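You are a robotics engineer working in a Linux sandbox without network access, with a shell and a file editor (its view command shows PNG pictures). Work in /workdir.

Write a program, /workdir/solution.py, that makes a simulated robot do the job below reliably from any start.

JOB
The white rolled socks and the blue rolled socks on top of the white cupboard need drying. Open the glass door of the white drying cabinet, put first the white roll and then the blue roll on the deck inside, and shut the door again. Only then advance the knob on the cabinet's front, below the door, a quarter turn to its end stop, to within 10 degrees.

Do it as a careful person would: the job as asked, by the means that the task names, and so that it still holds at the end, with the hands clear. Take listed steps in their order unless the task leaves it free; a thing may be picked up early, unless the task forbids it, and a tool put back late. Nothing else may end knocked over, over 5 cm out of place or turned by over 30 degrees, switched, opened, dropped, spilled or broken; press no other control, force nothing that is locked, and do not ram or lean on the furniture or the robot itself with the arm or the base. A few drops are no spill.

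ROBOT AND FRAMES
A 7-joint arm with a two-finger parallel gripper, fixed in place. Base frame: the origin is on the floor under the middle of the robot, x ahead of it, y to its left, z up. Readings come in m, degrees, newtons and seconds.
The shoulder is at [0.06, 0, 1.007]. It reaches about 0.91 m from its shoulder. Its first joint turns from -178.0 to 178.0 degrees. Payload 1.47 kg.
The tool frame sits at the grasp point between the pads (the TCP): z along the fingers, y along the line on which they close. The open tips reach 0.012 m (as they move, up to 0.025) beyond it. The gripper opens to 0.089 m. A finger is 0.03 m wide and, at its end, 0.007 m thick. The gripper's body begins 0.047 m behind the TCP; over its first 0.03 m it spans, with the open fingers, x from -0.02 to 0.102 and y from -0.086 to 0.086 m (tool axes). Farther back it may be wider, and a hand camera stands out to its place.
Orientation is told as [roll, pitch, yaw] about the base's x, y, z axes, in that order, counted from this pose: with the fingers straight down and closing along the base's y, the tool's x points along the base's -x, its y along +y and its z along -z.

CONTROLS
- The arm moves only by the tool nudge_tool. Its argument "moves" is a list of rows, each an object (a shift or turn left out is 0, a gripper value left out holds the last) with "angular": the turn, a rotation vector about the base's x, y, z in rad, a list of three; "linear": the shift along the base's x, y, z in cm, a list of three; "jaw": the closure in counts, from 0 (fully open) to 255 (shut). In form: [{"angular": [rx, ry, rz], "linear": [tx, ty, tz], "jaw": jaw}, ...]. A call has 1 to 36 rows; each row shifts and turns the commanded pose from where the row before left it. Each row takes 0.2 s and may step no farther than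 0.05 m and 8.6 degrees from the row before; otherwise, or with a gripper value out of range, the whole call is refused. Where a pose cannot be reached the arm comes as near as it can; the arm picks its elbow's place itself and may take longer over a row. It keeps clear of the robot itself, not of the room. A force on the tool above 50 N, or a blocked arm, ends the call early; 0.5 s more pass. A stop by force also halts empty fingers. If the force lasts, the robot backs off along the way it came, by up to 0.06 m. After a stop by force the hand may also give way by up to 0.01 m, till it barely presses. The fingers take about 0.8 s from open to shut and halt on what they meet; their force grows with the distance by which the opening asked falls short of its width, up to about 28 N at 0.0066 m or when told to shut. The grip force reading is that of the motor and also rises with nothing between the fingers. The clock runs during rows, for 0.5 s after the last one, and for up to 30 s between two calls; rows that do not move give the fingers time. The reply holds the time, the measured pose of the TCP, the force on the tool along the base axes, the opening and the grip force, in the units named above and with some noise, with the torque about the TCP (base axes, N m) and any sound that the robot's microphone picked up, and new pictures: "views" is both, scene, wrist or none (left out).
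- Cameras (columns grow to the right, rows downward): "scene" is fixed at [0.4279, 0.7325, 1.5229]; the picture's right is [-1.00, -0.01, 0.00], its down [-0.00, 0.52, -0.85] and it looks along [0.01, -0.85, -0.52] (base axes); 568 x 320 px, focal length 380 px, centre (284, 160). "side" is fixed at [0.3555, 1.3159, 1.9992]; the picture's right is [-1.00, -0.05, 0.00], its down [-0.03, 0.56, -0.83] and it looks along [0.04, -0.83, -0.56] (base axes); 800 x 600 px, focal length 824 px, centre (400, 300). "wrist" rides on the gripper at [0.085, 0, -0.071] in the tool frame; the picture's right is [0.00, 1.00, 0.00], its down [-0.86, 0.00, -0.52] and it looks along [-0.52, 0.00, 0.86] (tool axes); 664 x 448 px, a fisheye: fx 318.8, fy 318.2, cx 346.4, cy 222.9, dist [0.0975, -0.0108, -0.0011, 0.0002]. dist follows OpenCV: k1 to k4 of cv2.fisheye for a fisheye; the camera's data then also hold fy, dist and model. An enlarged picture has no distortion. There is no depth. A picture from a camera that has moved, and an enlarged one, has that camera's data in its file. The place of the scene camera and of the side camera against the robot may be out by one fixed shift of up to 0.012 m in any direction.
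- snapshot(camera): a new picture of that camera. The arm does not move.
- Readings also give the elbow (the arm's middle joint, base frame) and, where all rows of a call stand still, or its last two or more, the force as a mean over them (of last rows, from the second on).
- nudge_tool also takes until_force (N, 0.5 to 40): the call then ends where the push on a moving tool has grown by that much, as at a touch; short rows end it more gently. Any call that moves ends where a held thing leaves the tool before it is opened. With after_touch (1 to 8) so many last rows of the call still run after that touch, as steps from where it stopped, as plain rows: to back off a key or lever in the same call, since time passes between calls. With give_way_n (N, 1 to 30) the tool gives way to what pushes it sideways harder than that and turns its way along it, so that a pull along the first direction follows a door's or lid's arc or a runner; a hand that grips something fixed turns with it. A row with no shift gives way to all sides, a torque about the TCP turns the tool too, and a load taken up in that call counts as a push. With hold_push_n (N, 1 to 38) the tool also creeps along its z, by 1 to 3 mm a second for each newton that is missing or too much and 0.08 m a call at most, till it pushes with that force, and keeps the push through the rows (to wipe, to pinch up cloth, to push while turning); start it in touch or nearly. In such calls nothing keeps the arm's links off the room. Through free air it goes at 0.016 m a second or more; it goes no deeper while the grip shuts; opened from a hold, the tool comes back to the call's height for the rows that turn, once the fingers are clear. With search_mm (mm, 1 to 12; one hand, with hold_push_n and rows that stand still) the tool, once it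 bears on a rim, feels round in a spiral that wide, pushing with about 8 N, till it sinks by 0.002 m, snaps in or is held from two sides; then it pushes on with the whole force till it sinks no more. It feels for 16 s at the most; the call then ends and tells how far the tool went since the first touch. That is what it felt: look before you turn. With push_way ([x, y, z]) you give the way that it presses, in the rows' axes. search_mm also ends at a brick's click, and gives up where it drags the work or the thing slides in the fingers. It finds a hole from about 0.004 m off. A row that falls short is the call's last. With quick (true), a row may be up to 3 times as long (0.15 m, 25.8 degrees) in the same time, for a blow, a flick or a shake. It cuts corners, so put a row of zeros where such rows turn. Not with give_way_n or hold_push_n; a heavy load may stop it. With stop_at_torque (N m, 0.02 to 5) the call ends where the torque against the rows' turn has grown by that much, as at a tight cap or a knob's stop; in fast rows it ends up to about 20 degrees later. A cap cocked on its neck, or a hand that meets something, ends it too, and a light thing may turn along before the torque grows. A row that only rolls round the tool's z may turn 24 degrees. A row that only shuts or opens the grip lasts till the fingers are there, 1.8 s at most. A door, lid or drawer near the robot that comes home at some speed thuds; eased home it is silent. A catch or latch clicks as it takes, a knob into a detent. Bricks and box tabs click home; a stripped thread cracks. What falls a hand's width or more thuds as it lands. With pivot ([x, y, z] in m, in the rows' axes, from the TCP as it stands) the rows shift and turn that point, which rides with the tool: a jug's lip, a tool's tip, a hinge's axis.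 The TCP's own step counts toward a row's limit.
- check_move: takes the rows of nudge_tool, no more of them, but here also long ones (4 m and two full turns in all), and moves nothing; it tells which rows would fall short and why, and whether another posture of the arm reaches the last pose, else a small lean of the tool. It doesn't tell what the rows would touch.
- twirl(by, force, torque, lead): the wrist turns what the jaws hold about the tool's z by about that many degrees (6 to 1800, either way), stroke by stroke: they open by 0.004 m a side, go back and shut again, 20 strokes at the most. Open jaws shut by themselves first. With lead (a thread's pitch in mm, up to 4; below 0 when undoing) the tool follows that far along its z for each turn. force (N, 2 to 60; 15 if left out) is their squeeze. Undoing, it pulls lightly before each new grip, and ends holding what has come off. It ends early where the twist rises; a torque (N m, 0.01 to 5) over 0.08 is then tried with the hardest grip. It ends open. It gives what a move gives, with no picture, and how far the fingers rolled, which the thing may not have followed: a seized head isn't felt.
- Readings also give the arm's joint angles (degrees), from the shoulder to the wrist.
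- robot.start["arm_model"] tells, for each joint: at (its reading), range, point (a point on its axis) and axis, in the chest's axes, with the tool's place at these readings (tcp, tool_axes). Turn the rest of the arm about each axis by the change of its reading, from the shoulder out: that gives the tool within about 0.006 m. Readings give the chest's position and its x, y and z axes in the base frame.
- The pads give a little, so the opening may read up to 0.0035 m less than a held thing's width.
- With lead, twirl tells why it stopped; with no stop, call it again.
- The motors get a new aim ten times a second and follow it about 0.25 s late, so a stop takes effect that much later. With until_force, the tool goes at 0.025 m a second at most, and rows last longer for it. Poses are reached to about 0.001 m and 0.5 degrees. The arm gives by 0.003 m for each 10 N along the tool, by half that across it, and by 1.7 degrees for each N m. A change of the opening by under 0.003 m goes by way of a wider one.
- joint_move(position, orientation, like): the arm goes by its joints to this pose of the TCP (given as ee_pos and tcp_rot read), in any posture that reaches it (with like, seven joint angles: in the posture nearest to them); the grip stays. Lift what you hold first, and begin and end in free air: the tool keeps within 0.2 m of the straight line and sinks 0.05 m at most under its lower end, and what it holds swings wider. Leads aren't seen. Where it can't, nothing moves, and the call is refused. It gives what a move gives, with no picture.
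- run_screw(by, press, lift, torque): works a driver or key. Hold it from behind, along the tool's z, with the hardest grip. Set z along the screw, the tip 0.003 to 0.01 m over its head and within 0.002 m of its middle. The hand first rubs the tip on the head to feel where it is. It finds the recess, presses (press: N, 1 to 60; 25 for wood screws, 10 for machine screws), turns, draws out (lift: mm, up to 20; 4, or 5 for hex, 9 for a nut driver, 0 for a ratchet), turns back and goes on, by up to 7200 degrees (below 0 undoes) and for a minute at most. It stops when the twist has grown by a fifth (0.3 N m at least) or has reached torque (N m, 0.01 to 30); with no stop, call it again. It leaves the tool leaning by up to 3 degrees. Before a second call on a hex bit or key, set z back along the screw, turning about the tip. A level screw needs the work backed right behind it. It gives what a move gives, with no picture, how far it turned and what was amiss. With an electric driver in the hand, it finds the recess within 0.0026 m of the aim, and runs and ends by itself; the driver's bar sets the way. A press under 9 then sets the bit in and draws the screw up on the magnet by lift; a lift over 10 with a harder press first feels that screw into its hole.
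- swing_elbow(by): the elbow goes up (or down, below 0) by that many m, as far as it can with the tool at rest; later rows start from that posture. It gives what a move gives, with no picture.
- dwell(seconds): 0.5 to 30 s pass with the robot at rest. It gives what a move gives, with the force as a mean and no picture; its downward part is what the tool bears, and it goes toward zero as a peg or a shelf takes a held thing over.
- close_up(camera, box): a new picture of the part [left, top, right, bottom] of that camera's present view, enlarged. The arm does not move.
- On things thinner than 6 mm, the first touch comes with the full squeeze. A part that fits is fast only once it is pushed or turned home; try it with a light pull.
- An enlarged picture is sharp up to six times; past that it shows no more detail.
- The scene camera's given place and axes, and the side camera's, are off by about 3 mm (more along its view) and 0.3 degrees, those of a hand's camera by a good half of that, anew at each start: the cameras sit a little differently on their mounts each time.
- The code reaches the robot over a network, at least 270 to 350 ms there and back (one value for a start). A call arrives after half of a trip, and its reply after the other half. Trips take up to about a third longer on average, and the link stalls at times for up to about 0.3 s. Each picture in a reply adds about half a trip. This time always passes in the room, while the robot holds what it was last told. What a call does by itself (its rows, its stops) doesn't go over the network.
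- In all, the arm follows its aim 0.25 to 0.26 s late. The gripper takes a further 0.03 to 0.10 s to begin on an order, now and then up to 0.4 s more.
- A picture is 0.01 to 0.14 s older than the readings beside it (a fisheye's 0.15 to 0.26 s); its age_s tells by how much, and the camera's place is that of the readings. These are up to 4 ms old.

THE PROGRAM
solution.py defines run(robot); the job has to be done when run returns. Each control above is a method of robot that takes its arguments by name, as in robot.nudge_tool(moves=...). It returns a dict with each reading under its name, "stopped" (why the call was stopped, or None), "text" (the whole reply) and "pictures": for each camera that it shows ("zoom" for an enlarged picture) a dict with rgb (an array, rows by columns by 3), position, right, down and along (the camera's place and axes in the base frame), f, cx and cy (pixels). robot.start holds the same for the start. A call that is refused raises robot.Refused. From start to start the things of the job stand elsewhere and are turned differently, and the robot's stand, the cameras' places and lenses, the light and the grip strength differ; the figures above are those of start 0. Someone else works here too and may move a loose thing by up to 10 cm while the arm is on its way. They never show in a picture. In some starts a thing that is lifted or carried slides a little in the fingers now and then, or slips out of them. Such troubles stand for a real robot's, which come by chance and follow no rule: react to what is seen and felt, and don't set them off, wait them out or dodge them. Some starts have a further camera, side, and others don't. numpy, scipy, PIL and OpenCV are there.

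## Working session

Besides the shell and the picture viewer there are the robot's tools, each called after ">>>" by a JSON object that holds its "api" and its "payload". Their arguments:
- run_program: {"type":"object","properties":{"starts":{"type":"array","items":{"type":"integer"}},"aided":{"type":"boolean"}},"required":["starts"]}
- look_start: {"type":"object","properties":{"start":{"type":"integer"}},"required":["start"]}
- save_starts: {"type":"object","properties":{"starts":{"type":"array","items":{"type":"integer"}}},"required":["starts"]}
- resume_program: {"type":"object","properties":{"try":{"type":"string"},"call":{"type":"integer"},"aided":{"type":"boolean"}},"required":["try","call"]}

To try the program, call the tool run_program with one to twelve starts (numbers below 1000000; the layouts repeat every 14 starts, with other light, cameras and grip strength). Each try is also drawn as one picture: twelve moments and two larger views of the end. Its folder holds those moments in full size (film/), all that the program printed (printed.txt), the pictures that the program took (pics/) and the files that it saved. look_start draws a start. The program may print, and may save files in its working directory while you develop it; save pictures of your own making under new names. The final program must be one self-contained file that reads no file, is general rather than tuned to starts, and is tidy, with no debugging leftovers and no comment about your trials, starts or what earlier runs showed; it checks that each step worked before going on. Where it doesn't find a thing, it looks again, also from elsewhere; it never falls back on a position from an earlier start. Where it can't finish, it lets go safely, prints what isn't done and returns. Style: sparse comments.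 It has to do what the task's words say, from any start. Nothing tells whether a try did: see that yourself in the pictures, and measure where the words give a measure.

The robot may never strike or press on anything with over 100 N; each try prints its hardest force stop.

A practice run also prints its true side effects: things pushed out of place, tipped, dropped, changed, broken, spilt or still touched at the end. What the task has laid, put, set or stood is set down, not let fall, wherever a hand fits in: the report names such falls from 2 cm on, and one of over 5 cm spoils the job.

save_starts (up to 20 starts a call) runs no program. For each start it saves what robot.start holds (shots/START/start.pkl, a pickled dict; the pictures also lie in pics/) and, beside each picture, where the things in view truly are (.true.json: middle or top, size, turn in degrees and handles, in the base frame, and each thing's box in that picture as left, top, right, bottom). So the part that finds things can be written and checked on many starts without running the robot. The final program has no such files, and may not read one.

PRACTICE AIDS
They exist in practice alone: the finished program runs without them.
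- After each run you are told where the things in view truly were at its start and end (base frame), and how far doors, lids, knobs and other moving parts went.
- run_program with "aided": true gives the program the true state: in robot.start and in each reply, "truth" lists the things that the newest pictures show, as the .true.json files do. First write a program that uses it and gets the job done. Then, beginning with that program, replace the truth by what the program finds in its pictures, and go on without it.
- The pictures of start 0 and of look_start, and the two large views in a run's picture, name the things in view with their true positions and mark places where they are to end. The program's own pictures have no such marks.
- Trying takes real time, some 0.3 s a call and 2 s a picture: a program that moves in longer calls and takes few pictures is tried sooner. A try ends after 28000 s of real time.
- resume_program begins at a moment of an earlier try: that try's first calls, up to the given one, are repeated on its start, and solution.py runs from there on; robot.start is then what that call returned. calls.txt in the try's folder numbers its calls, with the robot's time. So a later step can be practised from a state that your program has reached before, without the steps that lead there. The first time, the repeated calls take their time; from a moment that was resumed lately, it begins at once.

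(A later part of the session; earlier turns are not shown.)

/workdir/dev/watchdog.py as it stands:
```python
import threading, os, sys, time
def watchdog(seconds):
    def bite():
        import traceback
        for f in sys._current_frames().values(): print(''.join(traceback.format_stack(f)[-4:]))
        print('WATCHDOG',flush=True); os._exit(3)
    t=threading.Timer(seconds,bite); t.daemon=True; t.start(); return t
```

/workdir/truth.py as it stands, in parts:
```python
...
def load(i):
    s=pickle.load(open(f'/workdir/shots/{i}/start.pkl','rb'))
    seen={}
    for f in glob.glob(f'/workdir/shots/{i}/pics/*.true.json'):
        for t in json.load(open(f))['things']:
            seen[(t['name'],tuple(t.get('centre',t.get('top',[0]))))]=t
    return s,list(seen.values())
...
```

```bash
cd /workdir && cat src/p5_sight.py; cat log.py; cat build.sh
```

```text
# ---------------------------------------------------------------- pictures

def blur(image, sigma):
    return cv2.GaussianBlur(image, (0, 0), sigma)


class View:
    """A picture and its camera, in the base frame."""

    def __init__(self, picture, hand=None):
        self.rgb = np.asarray(picture['rgb'], np.float32)
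        self.light = np.log(self.rgb.mean(2) + 12)
        self.position = np.asarray(picture['position'], np.float32)
        self.axes = np.array([picture['right'], picture['down'], picture['along']], np.float32)
        self.centre = np.array([picture['cx'], picture['cy']], np.float32) - 0.5
        self.focus = np.array([picture['f'], picture.get('fy', picture['f'])], np.float32)
        self.fisheye = np.float32([*picture['dist'][::-1], 1]) if picture.get('model') == 'fisheye' else None
        clear = np.ones(self.light.shape, np.uint8)
        if self.fisheye is not None:
            rows, columns = np.indices(clear.shape)
            clear[np.hypot(columns - self.centre[0], rows - self.centre[1]) > 1.13 * self.focus[0]] = 0
        for part in hand if hand is not None else ():
            cv2.fillConvexPoly(clear, self.outline(part).round().astype(np.int32), 0)
        self.clear = clear > 0

    def project(self, points):
        d = (np.asarray(points, np.float32) - self.position) @ self.axes.T
        if self.fisheye is None:
            scale = 1 / np.maximum(d[..., 2], 0.005)
        else:
            off = np.hypot(d[..., 0], d[..., 1]) + 1e-9
            angle = np.minimum(np.arctan2(off, d[..., 2]), 1.6)
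            scale = angle * np.polyval(self.fisheye, angle * angle) / off
        return self.centre + self.focus * d[..., :2] * scale[..., None]

    def outline(self, points):
        return cv2.convexHull(self.project(points))[:, 0]

    def sample(self, image, points, outside=0.0):
        """Values of an image at a two-dimensional array of points."""
        return cv2.remap(image, self.project(points), None, cv2.INTER_LINEAR, borderValue=outside)

    def pixels_per_m(self, point):
        return self.focus[0] / np.linalg.norm(point - self.position)


def hand_parts(p, R, width):
    """Convex pieces that cover what the hand camera sees of the hand."""
    pad, tip = width / 2, tip_reach(width)
    parts = [list(itertools.product((-.02, .022), (-.06, .06), (-.056, -.08)))]
    for s in (-1, 1):
        finger = list(itertools.product((-.018, .018), (s * (pad - .003), s * (pad + .012)), (tip + .003, tip - .05)))
        knuckle = list(itertools.product((-.02, .02), (s * pad, s * (pad + .024)), (tip - .038, tip - .07)))
        root = list(itertools.product((-.02, .02), (s * .015, s * .075), (-.05, -.08)))
        parts += [finger, knuckle + root]
    return [p + np.array(part) @ R.T for part in parts]


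def edges(*rows):
    """Points on edges, the way to their dark side and the way that their face looks."""
    marks = [(p, dark, face) for a, b, n, dark, face in rows for p in np.linspace(a, b, n)]
    return np.array(marks, np.float32).swapaxes(0, 1)


FRONT, SIDE, DOWN, LEFT, RIGHT, IN = (-1, 0, 0), (0, 1, 0), (0, 0, -1), (0, 1, 0), (0, -1, 0), (1, 0, 0)
CABINET_EDGES = edges(
    ((0, -.025, .8645), (0, -.26, .8645), 8, DOWN, FRONT), ((0, -.025, .815), (0, -.2, .815), 6, UP, FRONT),
    ((0, -.03, .92), (0, -.03, 1.05), 4, RIGHT, FRONT), ((.005, -.287, .92), (.005, -.287, 1.05), 4, LEFT, FRONT),
    ((0, -.06, 1.073), (0, -.26, 1.073), 4, DOWN, FRONT), ((.012, -.06, .889), (.012, -.26, .889), 4, UP, FRONT),
    ((.12, 0, 1.067), (.275, 0, 1.067), 5, DOWN, SIDE), ((.12, 0, 1.004), (.275, 0, 1.004), 5, UP, SIDE),
    ((.098, 0, 1.02), (.098, 0, 1.05), 3, IN, SIDE), ((.297, 0, 1.02), (.297, 0, 1.05), 3, FRONT, SIDE),
    ((-.044, .05, TOP), (-.044, .6, TOP), 7, FRONT, UP), ((.416, .05, TOP), (.416, .25, TOP), 3, IN, UP),
    ((.376, 0, .9), (.376, 0, 1.08), 3, IN, SIDE), ((.376, -.03, 1.102), (.376, -.31, 1.102), 3, IN, UP),
    ((.04, -.34, 1.102), (.34, -.34, 1.102), 3, RIGHT, UP))
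PANEL_EDGES = edges(
    ((0, -.012, .8645), (0, -.33, .8645), 40, DOWN, FRONT), ((0, -.012, .815), (0, -.2, .815), 20, UP, FRONT),
    ((0, -.2835, .82), (0, -.2835, .854), 14, LEFT, FRONT), ((0, -.3275, .82), (0, -.3275, .854), 14, RIGHT, FRONT),
    ((0, -.288, .859), (0, -.323, .859), 8, UP, FRONT), ((0, -.03, .91), (0, -.03, 1.06), 24, RIGHT, FRONT))
DOOR_EDGES = edges(
    ((.003, -.03, .9), (.003, -.03, 1.06), 12, RIGHT, FRONT), ((.003, -.288, .9), (.003, -.288, 1.06), 24, LEFT, FRONT),
    ((.003, -.04, 1.073), (.003, -.28, 1.073), 24, DOWN, FRONT), ((.012, -.04, .889), (.012, -.28, .889), 24, UP, FRONT))


def edge_score(view, marks, poses, span, most=0.6):
    """How well edges match the picture, for a batch of poses (x, y, z, yaw) of their frame."""
    image = np.where(view.clear, blur(view.light, 0.7), np.float32(np.nan))
    points, dark, face = marks

    def score(poses):
        poses = np.asarray(poses, np.float32)
        axes = turn(UP, -poses[:, 3]).astype(np.float32)
        at, across = points @ axes + poses[:, None, :3], np.float32(span) * dark @ axes
        contrast = view.sample(image, at - across, np.nan) - view.sample(image, at + across, np.nan)
        facing = ((face @ axes) * unit(view.position - at)).sum(-1)
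        return (np.clip(np.nan_to_num(contrast), -most, most) * np.clip(5 * facing, 0, 1)).sum(1)
    return score if poses is None else np.concatenate([score(poses[i:i + 8000]) for i in range(0, len(poses), 8000)])


def climb(score, start, steps, rounds=12):
    """Improve a guess by trying all steps round it, with smaller ones where none helps."""
    moves = np.array(list(itertools.product(*[(0, -s, s) if s else (0,) for s in steps])))
    best = np.array(start, float)
    for _ in range(rounds):
        values = score(best + moves)
        best = best + moves[values.argmax()]
        if not values.argmax():
            moves = moves / 2
    return best, values.max()


def cabinet_guesses(views, shoulder):
    """Poses of the cabinet's frame that fit the pictures, the best first, with their scores."""
    ahead, left, yaw = np.mgrid[.24:.96:.02, -.7:.3:.02, -np.pi:np.pi:rad(5)].reshape(3, -1)
    poses = np.c_[shoulder[:2] + ahead[:, None] * heading(yaw)[:, :2] + left[:, None] * heading(yaw + np.pi / 2)[:, :2],
                  np.zeros(len(yaw)), yaw]
    scores = sum(edge_score(v, CABINET_EDGES, poses, 0.02) for v in views)
    guesses = []
    for _ in range(12):
        pose = poses[scores.argmax()]
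        scores[(np.linalg.norm(poses - pose, axis=1) < 0.1)] = -99
        for span in (0.016, 0.009):
            fits = [edge_score(v, CABINET_EDGES, None, span) for v in views]
            pose, value = climb(lambda p: sum(f(p) for f in fits), pose, (span / 2, span / 2, 0, 2 * span))
        guesses.append((value, pose))
    return sorted(guesses, key=lambda g: -g[0])


def cabinet_pose(view, guess):
    """The pose of the cabinet's frame from a near view of its front, and how well it fits."""
    for marks, spans, most in (CABINET_EDGES, (.02, .01), 0.6), (PANEL_EDGES, (.005, .0025, .0012), 1.0):
        for span in spans:
            guess, fit = climb(edge_score(view, marks, None, span, most), guess, (span / 2, span / 2, 0, 2 * span), 20)
    return guess, fit


def likeness(view, colour, place):
    """For each pixel, from -1 to 1, how much it looks like the roll; 0 where nothing is seen."""
    mm = view.pixels_per_m(place) / 1000
    smooth = blur(view.rgb, max(0.4 * mm, 0.6)) + 10
    tint = smooth / smooth.mean(2, keepdims=True)
    blueness = (tint[..., 2] - tint[..., 0]) / (tint[..., 2] + tint[..., 0])
    if colour == 'blue':
        neutral = np.clip(np.percentile(blueness[view.clear], 30), -0.15, 0.08)
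        return np.clip((blueness - neutral - 0.2) / 0.1, -1, 1) * view.clear

    # White knit differs from white paint by its fine pattern, which runs two ways at once.
    fine = max(0.45 * mm, 0.6)
    detail = blur(view.light, fine) - blur(view.light, 2.2 * fine)
    gx, gy = (cv2.Sobel(detail, -1, *way) * fine / 8 for way in ((1, 0), (0, 1)))
    xx, xy, yy = (blur(product, max(1.2 * mm, 1.5)) for product in (gx * gx, gx * gy, gy * gy))
    knit = np.sqrt(np.maximum((xx + yy) / 2 - np.hypot((xx - yy) / 2, xy), 1e-10))
    level = max(2.6 * np.percentile(knit[view.clear], 30), min(0.0022 * mm, 0.004))
    plain = np.linalg.norm(tint - np.median(tint[view.clear], 0), axis=2) < 0.2
    bright = view.light > np.median(view.light[view.clear]) - 1.3
    like = np.where(plain & bright, np.clip(2 * np.log(knit / level), -1, 1), -1)
    return like.astype(np.float32) * view.clear


def roll_places(view, model, colour, surface):
    """Places on a surface where something like the roll shows, the likeliest first."""
    z, (x0, x1), (y0, y1) = surface
    grid = np.mgrid[x0 - .06:x1 + .06:.004, y0 - .06:y1 + .06:.004]
    grid = np.dstack([*grid, np.full(grid[0].shape, z + ROLL_RADIUS)])
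    ahead = view.position + 0.35 * view.axes[2]
    flat = np.maximum(view.sample(likeness(view, colour, ahead), model.to_base(grid)), 0)
    score = blur(flat, 4) - blur(flat, 12)
    peaks = (score == ndimage.maximum_filter(score, 17)) & (score > 0.08)
    peaks &= ((grid[..., :2] > (x0, y0)) & (grid[..., :2] < (x1, y1))).all(-1)
    places = grid[peaks][np.argsort(-score[peaks])]
    sight_lines = line(places, model.from_base(view.position), 40)
    return places[(gap_to(places, CLUTTER) > 0.01) & (gap_to(sight_lines, CABINET) > 0).all(1)]


ROLL_SHAPE = np.array([(x * ROLL_HALF, k * .028 * np.cos(a), k * .028 * np.sin(a) - .0015)
                       for x, k in ((-1, .85), (-.9, 1), (.9, 1), (1, .85))
                       for a in np.arange(16) * np.pi / 8])


def fit_roll(view, model, colour, near):
    """The lying roll whose outline fits best: centre, yaw, how well it fits and how much of it shows."""
    shrink = 3
    like, clear = (cv2.resize(np.float32(image), None, None, 1 / shrink, 1 / shrink, cv2.INTER_AREA)
                   for image in (likeness(view, colour, model.to_base(near)), view.clear))

    def outline(pose, size=1.0):
        points = size * ROLL_SHAPE @ turn(UP, pose[2]).T + (*pose[:2], near[2])
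        return (view.outline(model.to_base(points)) + 0.5) / shrink - 0.5

    def inside(polygon):
        mask = np.zeros(like.shape, np.uint8)
        return cv2.fillConvexPoly(mask, np.int32(16 * polygon), 1, shift=4) > 0

    def score(poses):
        return np.array([like[inside(outline(pose))].sum() for pose in poses])

    starts = [climb(score, (*near[:2], yaw), (.012, .012, .3), 5) for yaw in np.arange(4) * np.pi / 4]
    pose, _ = climb(score, max(starts, key=lambda s: s[1])[0], (.004, .004, .12))
    body = inside(outline(pose))
    ring = inside(outline(pose, 1.5)) & ~inside(outline(pose, 1.15))
    share = [(like[part] > 0).sum() / (clear[part].sum() + 1) for part in (body, ring)]
    shown = clear[body].sum() / (cv2.contourArea(outline(pose)) + 1)
    return np.r_[pose[:2], near[2]], wrap(pose[2], np.pi), share[0] - share[1], shown


def door_angle(view, model):
    """The door's angle at which its window's edges fit best, and how well."""
    angles = rad(np.arange(-3, 113, 0.25))
    poses = np.c_[np.tile(model.origin, (len(angles), 1)), model.yaw - angles]
    scores = sum(edge_score(view, DOOR_EDGES, poses, span, 0.3) for span in (0.003, 0.006))
    return angles[scores.argmax()], scores.max()


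def knob_angle(view, model):
    """How far the red mark on the knob's face has turned from OFF; None if it doesn't show."""
    left, up = np.mgrid[-.018:.018:.0003, -.018:.018:.0003]
    face = KNOB + np.dstack([np.full(left.shape, -KNOB_DEPTH), left, up])
    colour = blur(view.sample(view.rgb, model.to_base(face)), 1) + 8
    redness = np.log(colour[..., 0] / colour[..., 1:].mean(2))
    redness = (redness - np.median(redness[np.hypot(left, up) < .011])) * (np.hypot(left, up) < .017)
    if redness.max() < 0.25:
        return None
    parts, _ = ndimage.label(redness > 0.5 * redness.max())
    mark = parts == parts.flat[redness.argmax()]
    spread, ways = np.linalg.eigh(np.cov(left[mark], up[mark]))
    if not spread[1] > max(4 * spread[0], 0.0012 ** 2):
        return None
    return wrap(np.arctan2(ways[1, 1], ways[0, 1]) - np.pi / 4, np.pi) + np.pi / 4
#!/bin/bash
cd /workdir; cat src/p*.py > solution.py
if [ -n "$1" ]; then cat dev/watchdog.py >> solution.py; for f in "$@"; do cat dev/$f >> solution.py; done; fi
python -m py_compile solution.py && rm -rf __pycache__cat: log.py: No such file or directory
```

```bash
cd /workdir && ls dev; cat dev/log.py dev/watchdog.py dev/sum.py dev/tail.py; ls runs/013_start19
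```

```text
avg1.py
cam0.py
carve.py
carve2.py
coarse1.py
data.py
door1.py
door2.py
fine1.py
kin0.py
lib.py
log.py
mont.py
ov1.py
ov2.py
overlay.py
roll1.py
roll2.py
route1.py
seq1.py
shape1.py
static1.py
sum.py
t_data1.py
t_peek.py
t_peek2.py
t_phys1.py
tail.py
tex1.py
watchdog.py
why.py
why11.py
why12.py


import time,pickle,traceback
_run=run
def run(robot):
    wd=watchdog(2400); t0=time.time(); np.set_printoptions(precision=3,suppress=True,linewidth=200)
    CALLS=[]; logf=open('log.txt','w'); S={'truth':None,'depth':0,'job':None,'n':0}
    def log(*a): print('  '*S['depth']+' '.join(str(x) for x in a),file=logf,flush=True)
    def short(x):
        if isinstance(x,Ways): return 'way'
        if isinstance(x,View): return 'view'
        if callable(x): return getattr(x,'__qualname__','f').split('.')[0]
        if isinstance(x,Model): return 'm'
        if isinstance(x,(tuple,list)): return '('+' '.join(short(y) for y in x)+')'
        if isinstance(x,(float,np.floating)): return f'{x:.3f}'
        if isinstance(x,np.ndarray) and x.size>7: return 'arr'
        return str(x)
    class Proxy:
        start=robot.start; Refused=robot.Refused
        def __getattr__(self,name):
            def call(**k):
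                r=getattr(robot,name)(**k); S['n']+=1; j=S['job']
                CALLS.append((name,k,{a:b for a,b in r.items() if a not in('pictures','text')},j and dict(vars(j.model),rolls=dict(j.model.rolls))))
                if name=='snapshot' and 'truth' in r and j:
                    m=j.model; out=[]; p,R=j.arm.pose()
                    for t in r['truth']:
                        if t['name']=='rolled socks':
                            c=m.from_base(t['centre']); out.append(f"roll {c} {np.degrees(wrap(rad(t['yaw'])-m.yaw,np.pi)):.0f}"+(f" TOOL {(c-p)@R} axis {heading(rad(t['yaw'])-m.yaw)@R}" if m.load is not None and np.linalg.norm(c-p)<.08 else ''))
                        elif 'now' in t: out.append(f"{t['name'].split()[-1]} {t['now']}")
                    log('#',S['n'],'truth',' | '.join(out))
                if name in('nudge_tool','dwell'):
                    F=np.linalg.norm(r['force']); snd=[l for l in r['text'].split('\n') if 'ound' in l or 'thud' in l]
                    if r['stopped'] or F>12 or snd: log('#',S['n'],'t',r['time'],'F',round(F,1),'w',r['gripper_width'],r['stopped'],snd)
                return r
            return call
    def trace(cls,name,enter=True):
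        f=getattr(cls,name)
        def g(self,*a,**k):
            if cls is Job: S['job']=self
            if enter: log(name,*map(short,a),'@',S['n']); S['depth']+=1
            try: r=f(self,*a,**k)
            except Exception as e: log('!!',name,repr(e)); raise
            finally: S['depth']-=enter
            m=self.model; extra=''
            if name in('see_roll',) and r: extra=short(m.rolls[a[0]][0])+f' {np.degrees(m.rolls[a[0]][1]):.0f}'
            if name=='pick' and r: extra='load '+short(m.load); self.look()
            if name=='travel' and r is not None:
                extra='q '+str(np.degrees(self.q).round().astype(int))
                if m.load is not None: S['job'].look()
            if name=='guide': extra=f'F {self.force()}'
            if name=='find_cabinet' and 'truth' in robot.start:
                d=[t for t in robot.start['truth'] if t['name']=='shoe dryer door']
                if d: extra='hinge err '+short(m.from_base([*d[0]['pivot'][:2],0]))+f' yaw {np.degrees(m.yaw):.2f}'
            if r is not None or extra or name=='travel': log('->',name,*([] if enter else map(short,a)),'=',short(r),extra)
            return r
        setattr(cls,name,g)
    for n in 'find_cabinet find_roll swing_door pick set_down park bring_nearer prepare stow turn_knob withdraw drag'.split():
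        if hasattr(Job,n): trace(Job,n)
    for n in 'see_roll see_door see_knob between_fingers'.split():
        if hasattr(Job,n): trace(Job,n,False)
    for n in 'travel guide jaws'.split(): trace(Arm,n,False)
    G=globals()
    def ftrace(name,show):
        f=G[name]
        def g(*a,**k):
            r=f(*a,**k); s=show(a,r)
            if s: log('.',name,s)
            return r
        G[name]=g
    ftrace('door_angle',lambda a,r:f'{np.degrees(r[0]):.1f} {r[1]:.1f}')
    ftrace('cabinet_pose',lambda a,r:short(r))
    ftrace('cabinet_guesses',lambda a,r:short(r[:3]))
    ftrace('carried',lambda a,r:'raw '+short((a[2]-a[0])@a[1])+short(heading(a[3])@a[1]))
    ftrace('plan',lambda a,r:'NO ROUTE' if r is None else '')
    ftrace('search',lambda a,r:'NO WAY' if not len(r[0]) else '')
    ftrace('fit_roll',lambda a,r:short(r) if a[0].fisheye is None or sys._getframe(2).f_code.co_name=='between_fingers' else '')
    f0=Arm.follow
    def follow(self,P,R):
        r=f0(self,P,R)
        if not r: log('. follow broke off')
        return r
    Arm.follow=follow
    try: _run(Proxy())
    except Exception: print(traceback.format_exc()[-900:])
    pickle.dump(CALLS,open('calls.pkl','wb')); log('real',round(time.time()-t0),'robot',S['job'].arm.reply['time']); wd.cancel()
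import threading, os, sys, time
def watchdog(seconds):
    def bite():
        import traceback
        for f in sys._current_frames().values(): print(''.join(traceback.format_stack(f)[-4:]))
        print('WATCHDOG',flush=True); os._exit(3)
    t=threading.Timer(seconds,bite); t.daemon=True; t.start(); return t
import sys,glob,re,pickle,numpy as np
for d in sorted(glob.glob(f'/workdir/runs/{sys.argv[1]}_start*'),key=lambda d:int(d.split('start')[-1])):
    try: t=open(d+'/log.txt').read()
    except OSError: print(d,'no log'); continue
    n=int(d.split('start')[-1]); c=lambda k:t.count(k)
    h=re.search(r'hinge err (.*)',t); F=[float(x) for x in re.findall(r' F ([\d.]+) w',t)]
    print(f"{n:6d} L{n%14:<2d} {h.group(1) if h else ''} noroute {c('NO ROUTE')} noway {c('NO WAY')} broke {c('broke off')} grasp {c('travel grasping')} swing {c('travel swinging')} stow {c('travel stowing')} park {c('travel parking')} knob {c('travel turning')} looks {c('travel looking')} slip {c('travel Slipped')+c('!! pick Slipped')} unseen {len(re.findall('see_roll [a-z]+ = False',t))} Fmax {max(F+[0])} {t.splitlines()[-1]}")
import sys,pickle,numpy as np
C=pickle.load(open(f'/workdir/runs/{sys.argv[1]}/calls.pkl','rb')); a,b=int(sys.argv[2]),int(sys.argv[3])
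for i,(n,k,r,m) in list(enumerate(C,1))[a-1 if a>0 else a:b or None]:
    if 'ee_pos' in r and n=='nudge_tool':
        p=(np.array(r['ee_pos'])-m['origin'])@m['axes']; F=np.array(r['force'])@m['axes']
        print(i,r['time'],len(k['moves']),{x:y for x,y in k.items() if x!='moves'},k['moves'][0].get('jaw',''),p.round(4),F.round(1),r['gripper_width'],(r['stopped'] or '')[:40],[x for x in r if 'sound' in x or 'hear' in x])
calls.pkl
calls.txt
film
film.png
log.txt
pics
printed.txt
solution.py
```

```bash
cd /workdir && cat > dev/heard.py <<'E'
import pickle,sys,glob
for d in sys.argv[1:]:
    c=pickle.load(open(f'runs/{d}/calls.pkl','rb'))
    print('==',d,len(c))
    for i,(name,kw,rep,mv) in enumerate(c):
        h=rep.get('heard')
        if h: print(i,name,round(rep['time'],1),h,{k:v for k,v in kw.items() if k!='moves'})
E
timeout 60 python dev/heard.py 013_start19 013_start8 013_start22 013_start14 013_start16
```

```text
== 013_start19 151
124 nudge_tool 390.5 click {}
142 nudge_tool 440.4 click {'stop_at_torque': 0.4}
== 013_start8 176
126 nudge_tool 349.6 click {}
168 nudge_tool 456.2 click {'stop_at_torque': 0.4}
== 013_start22 134
111 nudge_tool 317.8 click {'until_force': 5}
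126 nudge_tool 356.1 click {'stop_at_torque': 0.4}
== 013_start14 145
119 nudge_tool 348.8 click {'until_force': 5}
136 nudge_tool 395.4 click {'stop_at_torque': 0.4}
== 013_start16 142
117 nudge_tool 335.9 click {}
135 nudge_tool 385.4 click {'stop_at_torque': 0.4}
```

```bash
cd /workdir && cat runs/013_start19/printed.txt; sed -n '/swing_door 0 /,$p' runs/013_start19/log.txt; python dev/tail.py 013_start19 116 151
```

```text
Both rolls are on the deck, the door is shut and the knob is at its end stop.
swing_door 0 @ 97
  -> jaws 0.042 = 0.042 
  -> travel swinging = way q [ 11 -38  -2 134 -22  96 -63]
  # 103 truth door 105.9 | roll [ 0.099 -0.233  0.894] 18 | roll [ 0.129 -0.13   0.894] -13 | knob 0.0
  . door_angle 106.0 26.6
  -> see_door = True 
  -> jaws 0 = 0.010 
  -> guide arr arr = True F [-1.2   -0.101 -0.3  ]
  -> jaws 0.042 = 0.043 
  # 112 truth door 60.2 | roll [ 0.099 -0.233  0.894] 18 | roll [ 0.129 -0.13   0.894] -13 | knob 0.0
  . door_angle 61.5 28.7
  -> see_door = True 
  -> jaws 0.042 = 0.043 
  -> travel swinging = way q [-15 -62 -26 161 -62  48  59]
  # 119 truth door 60.2 | roll [ 0.099 -0.233  0.894] 18 | roll [ 0.129 -0.13   0.894] -13 | knob 0.0
  . door_angle 60.3 32.6
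  -> see_door = True 
  -> jaws 0 = 0.010 
  -> guide arr arr = True F [ 3.197  4.802 -0.2  ]
  # 126 t 392.7 F 6.1 w 0.0097 stopped in row 6: the force on the tool changed by as much as was asked; the commanded pose now lies on the row's line, as far along as the tool got []
  -> jaws 0.042 = 0.042 
  # 129 truth door 0.0 | roll [ 0.099 -0.233  0.894] 18 | roll [ 0.129 -0.13   0.894] -13 | knob 0.0
  . door_angle -0.5 30.2
  -> see_door = True 
turn_knob @ 129
  -> jaws 0.040 = 0.041 
  -> travel turning m = way q [  72  -71 -130  119  -58  -33  -74]
  # 136 t 425.1 F 1.1 w 0.0405 stopped in row 13: the force on the tool changed by as much as was asked; the commanded pose now lies on the row's line, as far along as the tool got []
  -> jaws 0 = 0.029 
  -> guide arr arr = True F [-4.303  5.498 -0.9  ]
  -> jaws 0.040 = 0.040 
  # 146 truth door 0.0 | roll [ 0.099 -0.233  0.894] 18 | roll [ 0.129 -0.13   0.894] -13 | knob 90.0 | needle -0.0 | drawer 0.0
  -> see_knob = 1.576 
withdraw @ 147
  -> travel resting = way q [ 65 -27 -12 109 -10  28   5]
real 514 robot 463.9
116 365.9 20 {}  [-0.3055 -0.2051  1.1644] [ 0.2 -0.2  0.3] 0.0429  []
117 370.8 20 {}  [-0.2878 -0.1446  1.1394] [-0.5  0.1  0.5] 0.0429  []
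118 373.8 10 {}  [-0.3132 -0.081   1.0457] [ 0.6 -0.1  0.4] 0.0429  []
120 377.9 5 {'until_force': 8}  [-0.2941 -0.12    1.0017] [ 0.4 -0.4  0.7] 0.0429  []
121 379.5 1 {} 255 [-0.2942 -0.12    1.0019] [-1.7 -1.8  1. ] 0.0097  []
122 382.2 9 {}  [-0.2522 -0.1912  1.0019] [-1.3 -1.2 -1.2] 0.0097  []
123 384.9 9 {}  [-0.1941 -0.2489  1.0021] [ 2.3  3.3 -0.7] 0.0097  []
124 387.8 9 {}  [-0.1234 -0.2896  1.0019] [ 1.5  4.2 -0.9] 0.0097  []
125 390.5 9 {}  [-0.0433 -0.3112  1.0019] [ 3.2  4.8 -0.2] 0.0097  ['heard']
126 392.7 19 {'until_force': 5}  [-0.04   -0.3115  1.0019] [-3.3  5.1  0.8] 0.0097 stopped in row 6: the force on the tool  []
127 395.1 1 {} 134 [-0.0401 -0.3117  1.0019] [ 0.2 -0.4  0.2] 0.0421  []
128 396.6 3 {}  [-0.0841 -0.3045  1.0461] [-0.4  0.7 -0.4] 0.0421  []
130 398.9 1 {} 140 [-0.084  -0.3049  1.0458] [-0.3 -0.2 -0.3] 0.0405  []
131 406.0 20 {}  [-0.2198 -0.1799  1.2357] [0.6 0.2 1. ] 0.0405  []
132 411.0 20 {}  [-0.1614 -0.2182  0.9094] [ 0.4 -0.3  0.5] 0.0405  []
133 416.0 20 {}  [-0.1273 -0.2114  0.8621] [0.4 0.9 0. ] 0.0405  []
134 418.6 8 {}  [-0.0931 -0.2339  0.8449] [-0.6  0.6 -0.2] 0.0405  []
135 421.5 3 {'until_force': 4}  [-0.0416 -0.2322  0.8397] [ 0.2 -0.3 -0.3] 0.0405  []
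136 425.1 16 {'until_force': 2.5}  [-0.03   -0.2342  0.8388] [ 0.6 -0.9  0.2] 0.0405 stopped in row 13: the force on the tool []
137 426.2 1 {}  [-0.0346 -0.234   0.8381] [-0.1  0.2 -0.5] 0.0405  []
138 427.5 1 {} 255 [-0.0348 -0.2325  0.8369] [-0.   2.8  0.3] 0.0288  []
139 430.2 9 {'stop_at_torque': 0.4}  [-0.0349 -0.2358  0.8391] [-3.2  4.4 -1.6] 0.0288  []
140 432.9 9 {'stop_at_torque': 0.4}  [-0.0348 -0.2396  0.8401] [-4.9  3.8 -1.9] 0.0288  []
141 435.6 9 {'stop_at_torque': 0.4}  [-0.0348 -0.2435  0.8396] [-6.   5.8  0. ] 0.0288  []
142 438.3 9 {'stop_at_torque': 0.4}  [-0.0348 -0.247   0.8378] [-1.4  5.1 -2.7] 0.0288  []
143 440.4 6 {'stop_at_torque': 0.4}  [-0.0348 -0.2498  0.8369] [-4.3  5.5 -0.9] 0.0283  ['heard']
144 442.2 1 {} 140 [-0.0348 -0.2499  0.837 ] [0.7 0.  0. ] 0.0404  []
145 443.9 4 {}  [-0.0926 -0.2513  0.8429] [-0.4  0.1  0.1] 0.0404  []
148 450.8 20 {}  [-0.0729 -0.137   1.1419] [ 0.3 -0.1 -0.7] 0.0404  []
149 455.7 20 {}  [-0.0821  0.0711  1.3812] [ 0.   0.  -0.2] 0.0404  []
150 460.6 20 {}  [-0.168   0.3957  1.4565] [-1.2 -0.3  0.3] 0.0404  []
151 463.9 12 {}  [-0.206   0.5886  1.3993] [-0.3 -0.8 -0.4] 0.0404  []
```

```bash
cd /workdir && sed -n '/swing_door 0 /,$p' runs/013_start22/log.txt; python dev/tail.py 013_start22 104 134; tail -30 runs/013_start22/calls.txt
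```

```text
swing_door 0 @ 84
  -> jaws 0.042 = 0.042 
  -> travel swinging = way q [-75 -46  56 124   4  87 -89]
  # 90 truth door 106.2 | roll [ 0.091 -0.241  0.894] -23 | roll [ 0.108 -0.135  0.894] 20 | knob 0.0
  . door_angle 106.8 22.6
  -> see_door = True 
  -> jaws 0 = 0.010 
  -> guide arr arr = True F [-1.402 -0.596  0.6  ]
  -> jaws 0.042 = 0.042 
  # 99 truth door 60.2 | roll [ 0.091 -0.241  0.894] -23 | roll [ 0.108 -0.135  0.894] 20 | knob 0.0
  . door_angle 60.0 28.1
  -> see_door = True 
  -> jaws 0.042 = 0.042 
  -> travel swinging = way q [-87 -45  40 154  50  23 -27]
  # 105 truth door 60.2 | roll [ 0.091 -0.241  0.894] -23 | roll [ 0.108 -0.135  0.894] 20 | knob 0.0
  . door_angle 60.0 33.4
  -> see_door = True 
  -> jaws 0 = 0.010 
  -> guide arr arr = True F [ 2.897 -1.308 -0.4  ]
  # 112 t 317.8 F 1.3 w 0.0098 stopped in row 15: the force on the tool changed by as much as was asked; the commanded pose now lies on the row's line, as far along as the tool got []
  -> jaws 0.042 = 0.042 
  # 115 truth door 0.0 | roll [ 0.091 -0.241  0.894] -23 | roll [ 0.108 -0.135  0.894] 20 | knob 0.0
  . door_angle -0.2 27.9
  -> see_door = True 
turn_knob @ 115
  -> jaws 0.040 = 0.040 
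  -> travel turning m = way q [-108   87   68  113  -22  -24 -119]
  # 120 t 341.2 F 0.7 w 0.0405 stopped in row 14: the force on the tool changed by as much as was asked; the commanded pose now lies on the row's line, as far along as the tool got []
  -> jaws 0 = 0.029 
  -> guide arr arr = True F [-4.999  0.513  1.3  ]
  -> jaws 0.040 = 0.040 
  # 130 truth door 0.0 | roll [ 0.091 -0.241  0.894] -23 | roll [ 0.108 -0.135  0.894] 20 | knob 90.0 | needle -0.0 | drawer 0.0
  -> see_knob = 1.575 
withdraw @ 131
  -> travel resting = way q [-87 -22  27 102  29  30 -21]
real 442 robot 372.2
104 297.9 11 {}  [-0.3157 -0.0849  1.0443] [0.2 0.1 0.9] 0.0424  []
106 301.9 5 {'until_force': 8}  [-0.2925 -0.1241  1.0045] [ 0.2 -0.9 -0.3] 0.0424  []
107 303.4 1 {} 255 [-0.2923 -0.1237  1.0045] [-0.5 -0.7  0. ] 0.0098  []
108 306.0 9 {}  [-0.2518 -0.1928  1.0045] [1.6 2.3 3.8] 0.0096  []
109 308.6 9 {}  [-0.1954 -0.2499  1.0042] [0.8 3.1 0.7] 0.0096  []
110 311.3 9 {}  [-0.1238 -0.2921  1.0047] [1.5 3.9 3.1] 0.0098  []
111 314.0 9 {}  [-0.0436 -0.3142  1.0044] [ 2.9 -1.3 -0.4] 0.0098  []
112 317.8 19 {'until_force': 5}  [-0.0379 -0.3145  1.0043] [-0.4 -0.8  1. ] 0.0098 stopped in row 15: the force on the tool ['heard']
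113 319.2 1 {} 134 [-0.0382 -0.3137  1.0043] [-0.3  0.2 -0.2] 0.0423  []
114 320.8 3 {}  [-0.0807 -0.3077  1.0484] [ 0.5  0.1 -0.4] 0.0423  []
116 322.8 1 {} 140 [-0.0807 -0.3078  1.048 ] [ 0.1 -0.4 -0.6] 0.0401  []
117 329.2 20 {}  [-0.1586 -0.3188  0.9846] [ 0.1 -0.2  0.4] 0.0406  []
118 334.7 23 {}  [-0.0922 -0.2322  0.8444] [ 0.4 -0.5  0.1] 0.04  []
119 337.5 3 {'until_force': 4}  [-0.0455 -0.2307  0.8374] [-0.5  0.4  0. ] 0.0405  []
120 341.2 19 {'until_force': 2.5}  [-0.029  -0.2322  0.8383] [-0.7  0.2  0.1] 0.0405 stopped in row 14: the force on the tool []
121 342.2 1 {}  [-0.0328 -0.2318  0.8379] [-0.6 -0.1  0.4] 0.0405  []
122 343.5 1 {} 255 [-0.0329 -0.2318  0.838 ] [-0.4  0.5 -0.3] 0.0287  []
123 346.2 9 {'stop_at_torque': 0.4}  [-0.0332 -0.2355  0.8415] [-0.3 -2.8  0.8] 0.0287  []
124 348.8 9 {'stop_at_torque': 0.4}  [-0.0331 -0.2401  0.8434] [ 0.8 -3.1  2.8] 0.0287  []
125 351.4 9 {'stop_at_torque': 0.4}  [-0.0332 -0.2455  0.8435] [ 0.3 -1.6  1.4] 0.0287  []
126 354.1 9 {'stop_at_torque': 0.4}  [-0.0334 -0.2505  0.8416] [-1.3 -2.1  1.5] 0.0287  []
127 356.1 6 {'stop_at_torque': 0.4}  [-0.0332 -0.2528  0.8392] [-5.   0.5  1.3] 0.0287  ['heard']
128 357.3 1 {} 140 [-0.0321 -0.2537  0.839 ] [ 0.8 -0.4 -0.3] 0.04  []
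129 358.9 4 {}  [-0.0942 -0.2517  0.8453] [ 0.1 -0.1 -0.7] 0.04  []
132 365.5 20 {}  [-0.1338 -0.2632  1.003 ] [ 0.2 -0.3  0.5] 0.04  []
133 370.3 20 {}  [-0.2719 -0.2234  1.3789] [ 0.4  0.2 -0.1] 0.04  []
134 372.2 5 {}  [-0.2485 -0.1745  1.4065] [-0.  -1.1 -0.5] 0.04  []
105 298.3 s snapshot
106 301.9 s nudge_tool
107 303.4 s nudge_tool
108 306.0 s nudge_tool
109 308.6 s nudge_tool
110 311.3 s nudge_tool
111 314.0 s nudge_tool
112 317.8 s nudge_tool
113 319.2 s nudge_tool
114 320.8 s nudge_tool
115 321.1 s snapshot
116 322.8 s nudge_tool
117 329.2 s nudge_tool
118 334.7 s nudge_tool
119 337.5 s nudge_tool
120 341.2 s nudge_tool
121 342.2 s nudge_tool
122 343.5 s nudge_tool
123 346.2 s nudge_tool
124 348.8 s nudge_tool
125 351.4 s nudge_tool
126 354.1 s nudge_tool
127 356.1 s nudge_tool
128 357.3 s nudge_tool
129 358.9 s nudge_tool
130 359.3 s snapshot
131 359.8 s close_up
132 365.5 s nudge_tool
133 370.3 s nudge_tool
134 372.2 s nudge_tool
```

```bash
cd /workdir && cat > dev/heard2.py <<'E'
import pickle,sys,glob
for d in sorted(glob.glob('runs/013_*')+glob.glob('runs/008_*')):
    try: c=pickle.load(open(f'{d}/calls.pkl','rb'))
    except Exception as e: print(d,e); continue
    hs=[(round(rep['time'],1),rep['heard']) for name,kw,rep,mv in c if rep.get('heard')]
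    end=max(rep.get('time',0) for name,kw,rep,mv in c)
    print(d,hs,end, round(end-hs[-1][0],1) if hs else '')
E
timeout 100 python dev/heard2.py; cat runs/013_start19/calls.txt | tail -3; cat shots/19/pics/*scene*.true.json 2>/dev/null | head -c 3500; ls shots/19 shots/19/pics
```

```text
runs/008_start0 [Errno 2] No such file or directory: 'runs/008_start0/calls.pkl'
runs/008_start10 [Errno 2] No such file or directory: 'runs/008_start10/calls.pkl'
runs/008_start11 [Errno 2] No such file or directory: 'runs/008_start11/calls.pkl'
runs/008_start12 [Errno 2] No such file or directory: 'runs/008_start12/calls.pkl'
runs/008_start13 [Errno 2] No such file or directory: 'runs/008_start13/calls.pkl'
runs/008_start2 [Errno 2] No such file or directory: 'runs/008_start2/calls.pkl'
runs/008_start3 [Errno 2] No such file or directory: 'runs/008_start3/calls.pkl'
runs/008_start4 [Errno 2] No such file or directory: 'runs/008_start4/calls.pkl'
runs/008_start5 [Errno 2] No such file or directory: 'runs/008_start5/calls.pkl'
runs/008_start7 [Errno 2] No such file or directory: 'runs/008_start7/calls.pkl'
runs/008_start8 [Errno 2] No such file or directory: 'runs/008_start8/calls.pkl'
runs/008_start9 [Errno 2] No such file or directory: 'runs/008_start9/calls.pkl'
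runs/013_start11 [(352.7, 'click'), (398.0, 'click')] 413.5 15.5
runs/013_start14 [(348.8, 'click'), (395.4, 'click')] 417.8 22.4
runs/013_start16 [(335.9, 'click'), (385.4, 'click')] 401.3 15.9
runs/013_start17 [(337.9, 'click'), (382.7, 'click')] 398.0 15.3
runs/013_start18 [(335.6, 'click'), (409.7, 'click')] 424.7 15.0
runs/013_start19 [(390.5, 'click'), (440.4, 'click')] 463.9 23.5
runs/013_start21 [(323.7, 'click'), (389.5, 'click')] 407.7 18.2
runs/013_start22 [(317.8, 'click'), (356.1, 'click')] 372.2 16.1
runs/013_start25 [(156.7, 'thud'), (393.8, 'click'), (438.1, 'click')] 458.7 20.6
runs/013_start26 [(323.2, 'click'), (377.4, 'click')] 393.9 16.5
runs/013_start27 [(341.4, 'click'), (380.6, 'click')] 398.2 17.6
runs/013_start8 [(349.6, 'click'), (456.2, 'click')] 476.0 19.8
149 455.7 s nudge_tool
150 460.6 s nudge_tool
151 463.9 s nudge_tool
{"time_s": 0.0, "things": [{"name": "shoe dryer door", "centre": [0.601, -0.382, 0.985], "handles": [[0.558, -0.515, 0.985]], "moves": "turns", "axis": [0.0, 0.0, -1.0], "pivot": [0.594, -0.2, 0.98], "now": 0.0, "shut_open": [0.0, 110.0], "box": [254, 66, 274, 197]}, {"name": "rolled socks", "centre": [0.697, -0.133, 0.83], "size": [0.085, 0.07, 0.059], "yaw": -1.0, "tilt": 0, "foot_top_z": [0.8, 0.859], "box": [217, 214, 248, 233]}, {"name": "rolled socks", "centre": [0.613, 0.036, 0.83], "size": [0.085, 0.07, 0.059], "yaw": -98.0, "tilt": 0, "foot_top_z": [0.8, 0.859], "box": [251, 258, 274, 296]}, {"name": "shoe dryer knob", "centre": [0.586, -0.443, 0.829], "handles": [[0.585, -0.443, 0.829]], "moves": "turns", "axis": [1.0, 0.0, 0.0], "pivot": [0.594, -0.443, 0.829], "now": 0.0, "shut_open": [0.0, 90.0], "box": [264, 142, 269, 151]}]}shots/19:
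pics
start.pkl

shots/19/pics:
000_scene.json
000_scene.png
000_scene.true.json
000_side.json
000_side.png
000_side.true.json
000_wrist.json
000_wrist.png
000_wrist.true.json
```

```bash
cd /workdir && grep -l "fan" runs/*/log.txt; grep -h "fan" runs/013*/log.txt | head -20; grep -l fan shots/*/pics/*.true.json | head; grep -rl fan runs/013_start19 runs/013_start22 | head
```

```text
runs/008_start0/log.txt
runs/008_start10/log.txt
runs/008_start11/log.txt
runs/008_start12/log.txt
runs/008_start13/log.txt
runs/008_start2/log.txt
runs/008_start3/log.txt
runs/008_start4/log.txt
runs/008_start5/log.txt
runs/008_start7/log.txt
runs/008_start8/log.txt
runs/008_start9/log.txt
runs/013_start11/log.txt
runs/013_start14/log.txt
runs/013_start16/log.txt
runs/013_start17/log.txt
runs/013_start18/log.txt
runs/013_start19/log.txt
runs/013_start21/log.txt
runs/013_start22/log.txt
runs/013_start25/log.txt
runs/013_start26/log.txt
runs/013_start27/log.txt
runs/013_start8/log.txt
    # 57 truth door 105.9 | roll [-0.024 -0.228  0.947] -8 TOOL [0.006 0.    0.019] axis [ 0.287 -0.013  0.958] | roll [0.033 0.183 0.83 ] -26 | knob 0.0 | drawer 0.0 | fan -0.0
    # 63 truth door 105.9 | roll [ 0.097 -0.237  0.894] -7 | roll [0.033 0.183 0.83 ] -26 | knob 0.0 | drawer 0.0 | fan -0.0
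    # 82 truth door 105.9 | roll [ 0.097 -0.237  0.894] -7 | roll [-0.023 -0.126  0.932] -11 TOOL [ 0.003 -0.     0.027] axis [ 0.399 -0.025  0.917] | knob 0.0 | drawer 0.0 | fan -0.0
    # 88 truth door 105.9 | roll [ 0.097 -0.237  0.894] -7 | roll [ 0.095 -0.145  0.894] -12 | knob 0.0 | drawer 0.0 | fan -0.0
    # 64 truth door 106.7 | roll [-0.024 -0.22   0.925] 1 TOOL [0.009 0.    0.021] axis [0.641 0.006 0.768] | roll [0.065 0.196 0.83 ] -45 | knob 0.0 | drawer 0.0 | fan 0.0
    # 70 truth door 106.7 | roll [ 0.111 -0.214  0.894] 2 | roll [0.065 0.196 0.83 ] -45 | knob 0.0 | drawer 0.0 | fan 0.0
    # 86 truth door 106.7 | roll [ 0.111 -0.214  0.894] 2 | roll [-0.024 -0.118  0.939] 1 TOOL [ 0.004 -0.     0.031] axis [ 0.337 -0.019  0.941] | knob 0.0 | drawer 0.0 | fan 0.0
    # 92 truth door 106.7 | roll [ 0.111 -0.214  0.894] 2 | roll [ 0.107 -0.132  0.894] -3 | knob 0.0 | drawer 0.0 | fan 0.0
    # 59 truth door 105.4 | roll [-0.02  -0.226  0.94 ] -4 TOOL [0.007 0.001 0.028] axis [0.313 0.023 0.95 ] | roll [0.159 0.22  0.83 ] 85 | knob 0.0 | drawer 0.0 | fan -0.0
    # 65 truth door 105.4 | roll [ 0.099 -0.233  0.895] -3 | roll [0.159 0.22  0.83 ] 85 | knob 0.0 | drawer 0.0 | fan -0.0
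    # 84 truth door 105.4 | roll [ 0.099 -0.233  0.895] -3 | roll [-0.028 -0.121  0.913] -7 TOOL [-0.009  0.     0.014] axis [-0.629 -0.071 -0.774] | knob 0.0 | drawer 0.0 | fan -0.0
    # 90 truth door 105.4 | roll [ 0.099 -0.233  0.895] -3 | roll [ 0.104 -0.134  0.894] -11 | knob 0.0 | drawer 0.0 | fan -0.0
    # 59 truth door 106.1 | roll [-0.023 -0.244  0.913] -35 TOOL [ 0.007 -0.     0.021] axis [-0.638 -0.018 -0.77 ] | roll [0.009 0.133 0.83 ] 82 | knob 0.0 | drawer 0.0 | fan -0.0
    # 65 truth door 106.1 | roll [ 0.104 -0.252  0.894] -29 | roll [0.009 0.133 0.83 ] 82 | knob 0.0 | drawer 0.0 | fan -0.0
    # 83 truth door 106.1 | roll [ 0.104 -0.252  0.894] -29 | roll [-0.028 -0.146  0.919] 3 TOOL [ 0.    -0.     0.023] axis [-0.371 -0.022 -0.928] | knob 0.0 | drawer 0.0 | fan -0.0
    # 89 truth door 106.1 | roll [ 0.104 -0.252  0.894] -29 | roll [ 0.094 -0.146  0.894] 3 | knob 0.0 | drawer 0.0 | fan -0.0
    # 60 truth door 106.7 | roll [-0.02  -0.217  0.944] -23 TOOL [0.006 0.    0.028] axis [0.415 0.031 0.909] | roll [0.16  0.074 0.83 ] -37 | knob 0.0 | drawer 0.0 | fan 0.0
    # 66 truth door 106.7 | roll [ 0.099 -0.239  0.894] -22 | roll [0.16  0.074 0.83 ] -37 | knob 0.0 | drawer 0.0 | fan 0.0
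    # 73 truth door 106.7 | roll [ 0.099 -0.239  0.894] -22 | roll [0.16  0.074 0.83 ] -37 | knob 0.0 | drawer 0.0 | fan 0.0 | needle -0.0
  # 79 truth door 106.7 | roll [ 0.099 -0.239  0.894] -22 | roll [0.168 0.075 0.886] -33 TOOL [0.002 0.001 0.023] axis [-0.445 -0.084 -0.892] | knob 0.0 | fan 0.0 | drawer 0.0
runs/013_start19/log.txt
runs/013_start19/calls.pkl
runs/013_start22/log.txt
runs/013_start22/calls.pkl
```

View /workdir/runs/013_start19/film.png

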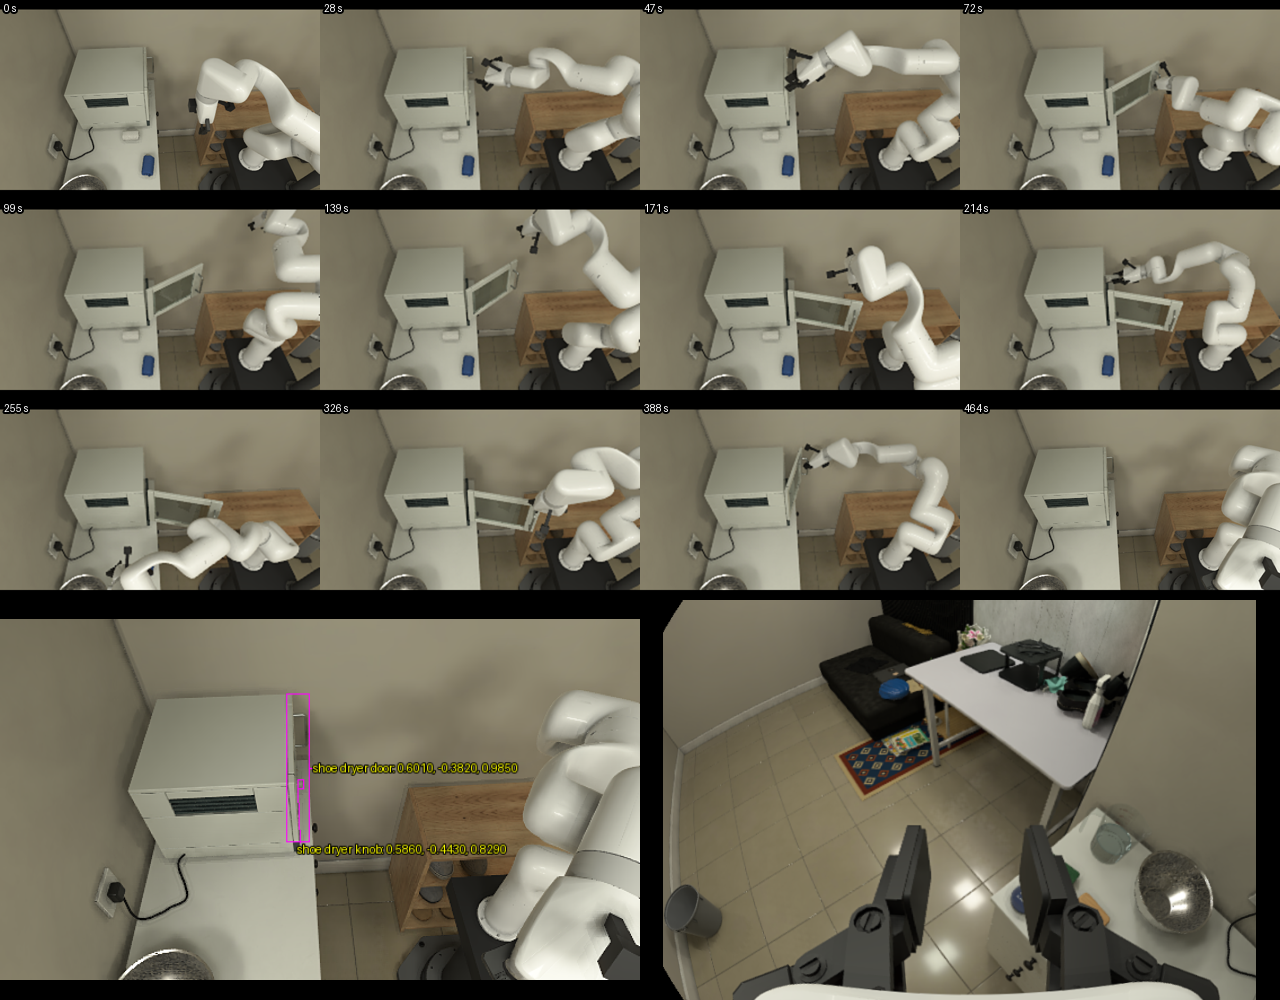

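```bash
cd /workdir && cat dev/t_peek.py; python - <<'E'
import pickle
c=pickle.load(open('runs/013_start22/calls.pkl','rb'))
print(c[130][0],c[130][3]['origin'],c[130][3]['yaw'])
for i,(n,k,r,m) in enumerate(c):
    for t in r.get('truth',[]):
        if 'fan' in t['name']: print(i+1,t); break
    else: continue
    break
print([ (i+1,t['now']) for i,(n,k,r,m) in enumerate(c) for t in r.get('truth',[]) if 'fan' in t['name']])
c=pickle.load(open('runs/013_start19/calls.pkl','rb'))
print([ (i+1,t['now']) for i,(n,k,r,m) in enumerate(c) for t in r.get('truth',[]) if 'fan' in t['name']])
c=pickle.load(open('runs/013_start8/calls.pkl','rb'))
print([ (i+1,t['now']) for i,(n,k,r,m) in enumerate(c) for t in r.get('truth',[]) if 'fan' in t['name']])
E
```

```text
def run(robot):
    wd=watchdog(100); s=robot.start
    print(s['joint angles'],s['ee_pos'],s['tcp_rot'],s['force'],s['stopped'])
    for c in ('scene','wrist'): r=robot.snapshot(camera=c)
    r=robot.snapshot(camera='scene')
    print([(t['name'][5:],t.get('now'),t.get('centre')) for t in r['truth'] if 'dry' in t['name']]); wd.cancel()
close_up [ 0.64393005 -0.24996103  0.        ] 0.002588363863066807
44 {'name': 'shoe dryer fan', 'centre': [0.998, -0.42, 1.032], 'moves': 'turns', 'axis': [1.0, 0.0, 0.0], 'pivot': [0.998, -0.42, 1.032], 'now': -0.0, 'shut_open': [0.0, 360.0]}
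[(44, -0.0), (45, -0.0), (46, -0.0), (55, -0.0), (56, -0.0), (57, -0.0), (58, -0.0), (59, -0.0), (60, -0.0), (61, -0.0), (62, -0.0), (63, -0.0), (77, -0.0), (78, -0.0), (79, -0.0), (80, -0.0), (81, -0.0), (82, -0.0), (83, -0.0), (84, -0.0), (85, -0.0), (111, -0.0), (112, -0.0), (113, -0.0)]
[(55, -0.0), (56, -0.0), (57, -0.0), (61, -0.0), (64, -0.0), (65, -0.0), (66, -0.0), (67, -0.0), (68, -0.0), (69, -0.0), (70, -0.0), (71, -0.0), (72, -0.0), (73, -0.0), (74, -0.0), (75, -0.0), (76, -0.0), (86, -0.0), (89, -0.0), (90, -0.0), (91, -0.0), (92, -0.0), (93, -0.0), (94, -0.0), (95, -0.0), (96, -0.0), (97, -0.0), (98, -0.0), (99, -0.0), (148, 55879.1)]
[(11, -0.0), (56, -0.0), (57, -0.0), (58, -0.0), (62, -0.0), (63, -0.0), (66, -0.0), (67, -0.0), (68, -0.0), (69, -0.0), (70, -0.0), (71, -0.0), (72, -0.0), (73, -0.0), (74, -0.0), (75, -0.0), (76, -0.0), (77, -0.0), (91, -0.0), (92, -0.0), (93, -0.0), (94, -0.0), (95, -0.0), (96, -0.0), (97, -0.0), (98, -0.0), (99, -0.0), (100, -0.0), (101, -0.0), (139, -0.0), (140, -0.0), (141, -0.0), (142, -0.0), (143, -0.0), (151, -0.0), (152, -0.0), (153, -0.0), (154, -0.0), (155, -0.0), (161, -0.0), (162, -0.0), (163, -0.0), (164, -0.0), (165, -0.0), (166, -0.0), (167, 1374.9), (168, 10807.1), (169, 18151.1), (170, 22543.1)]
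```

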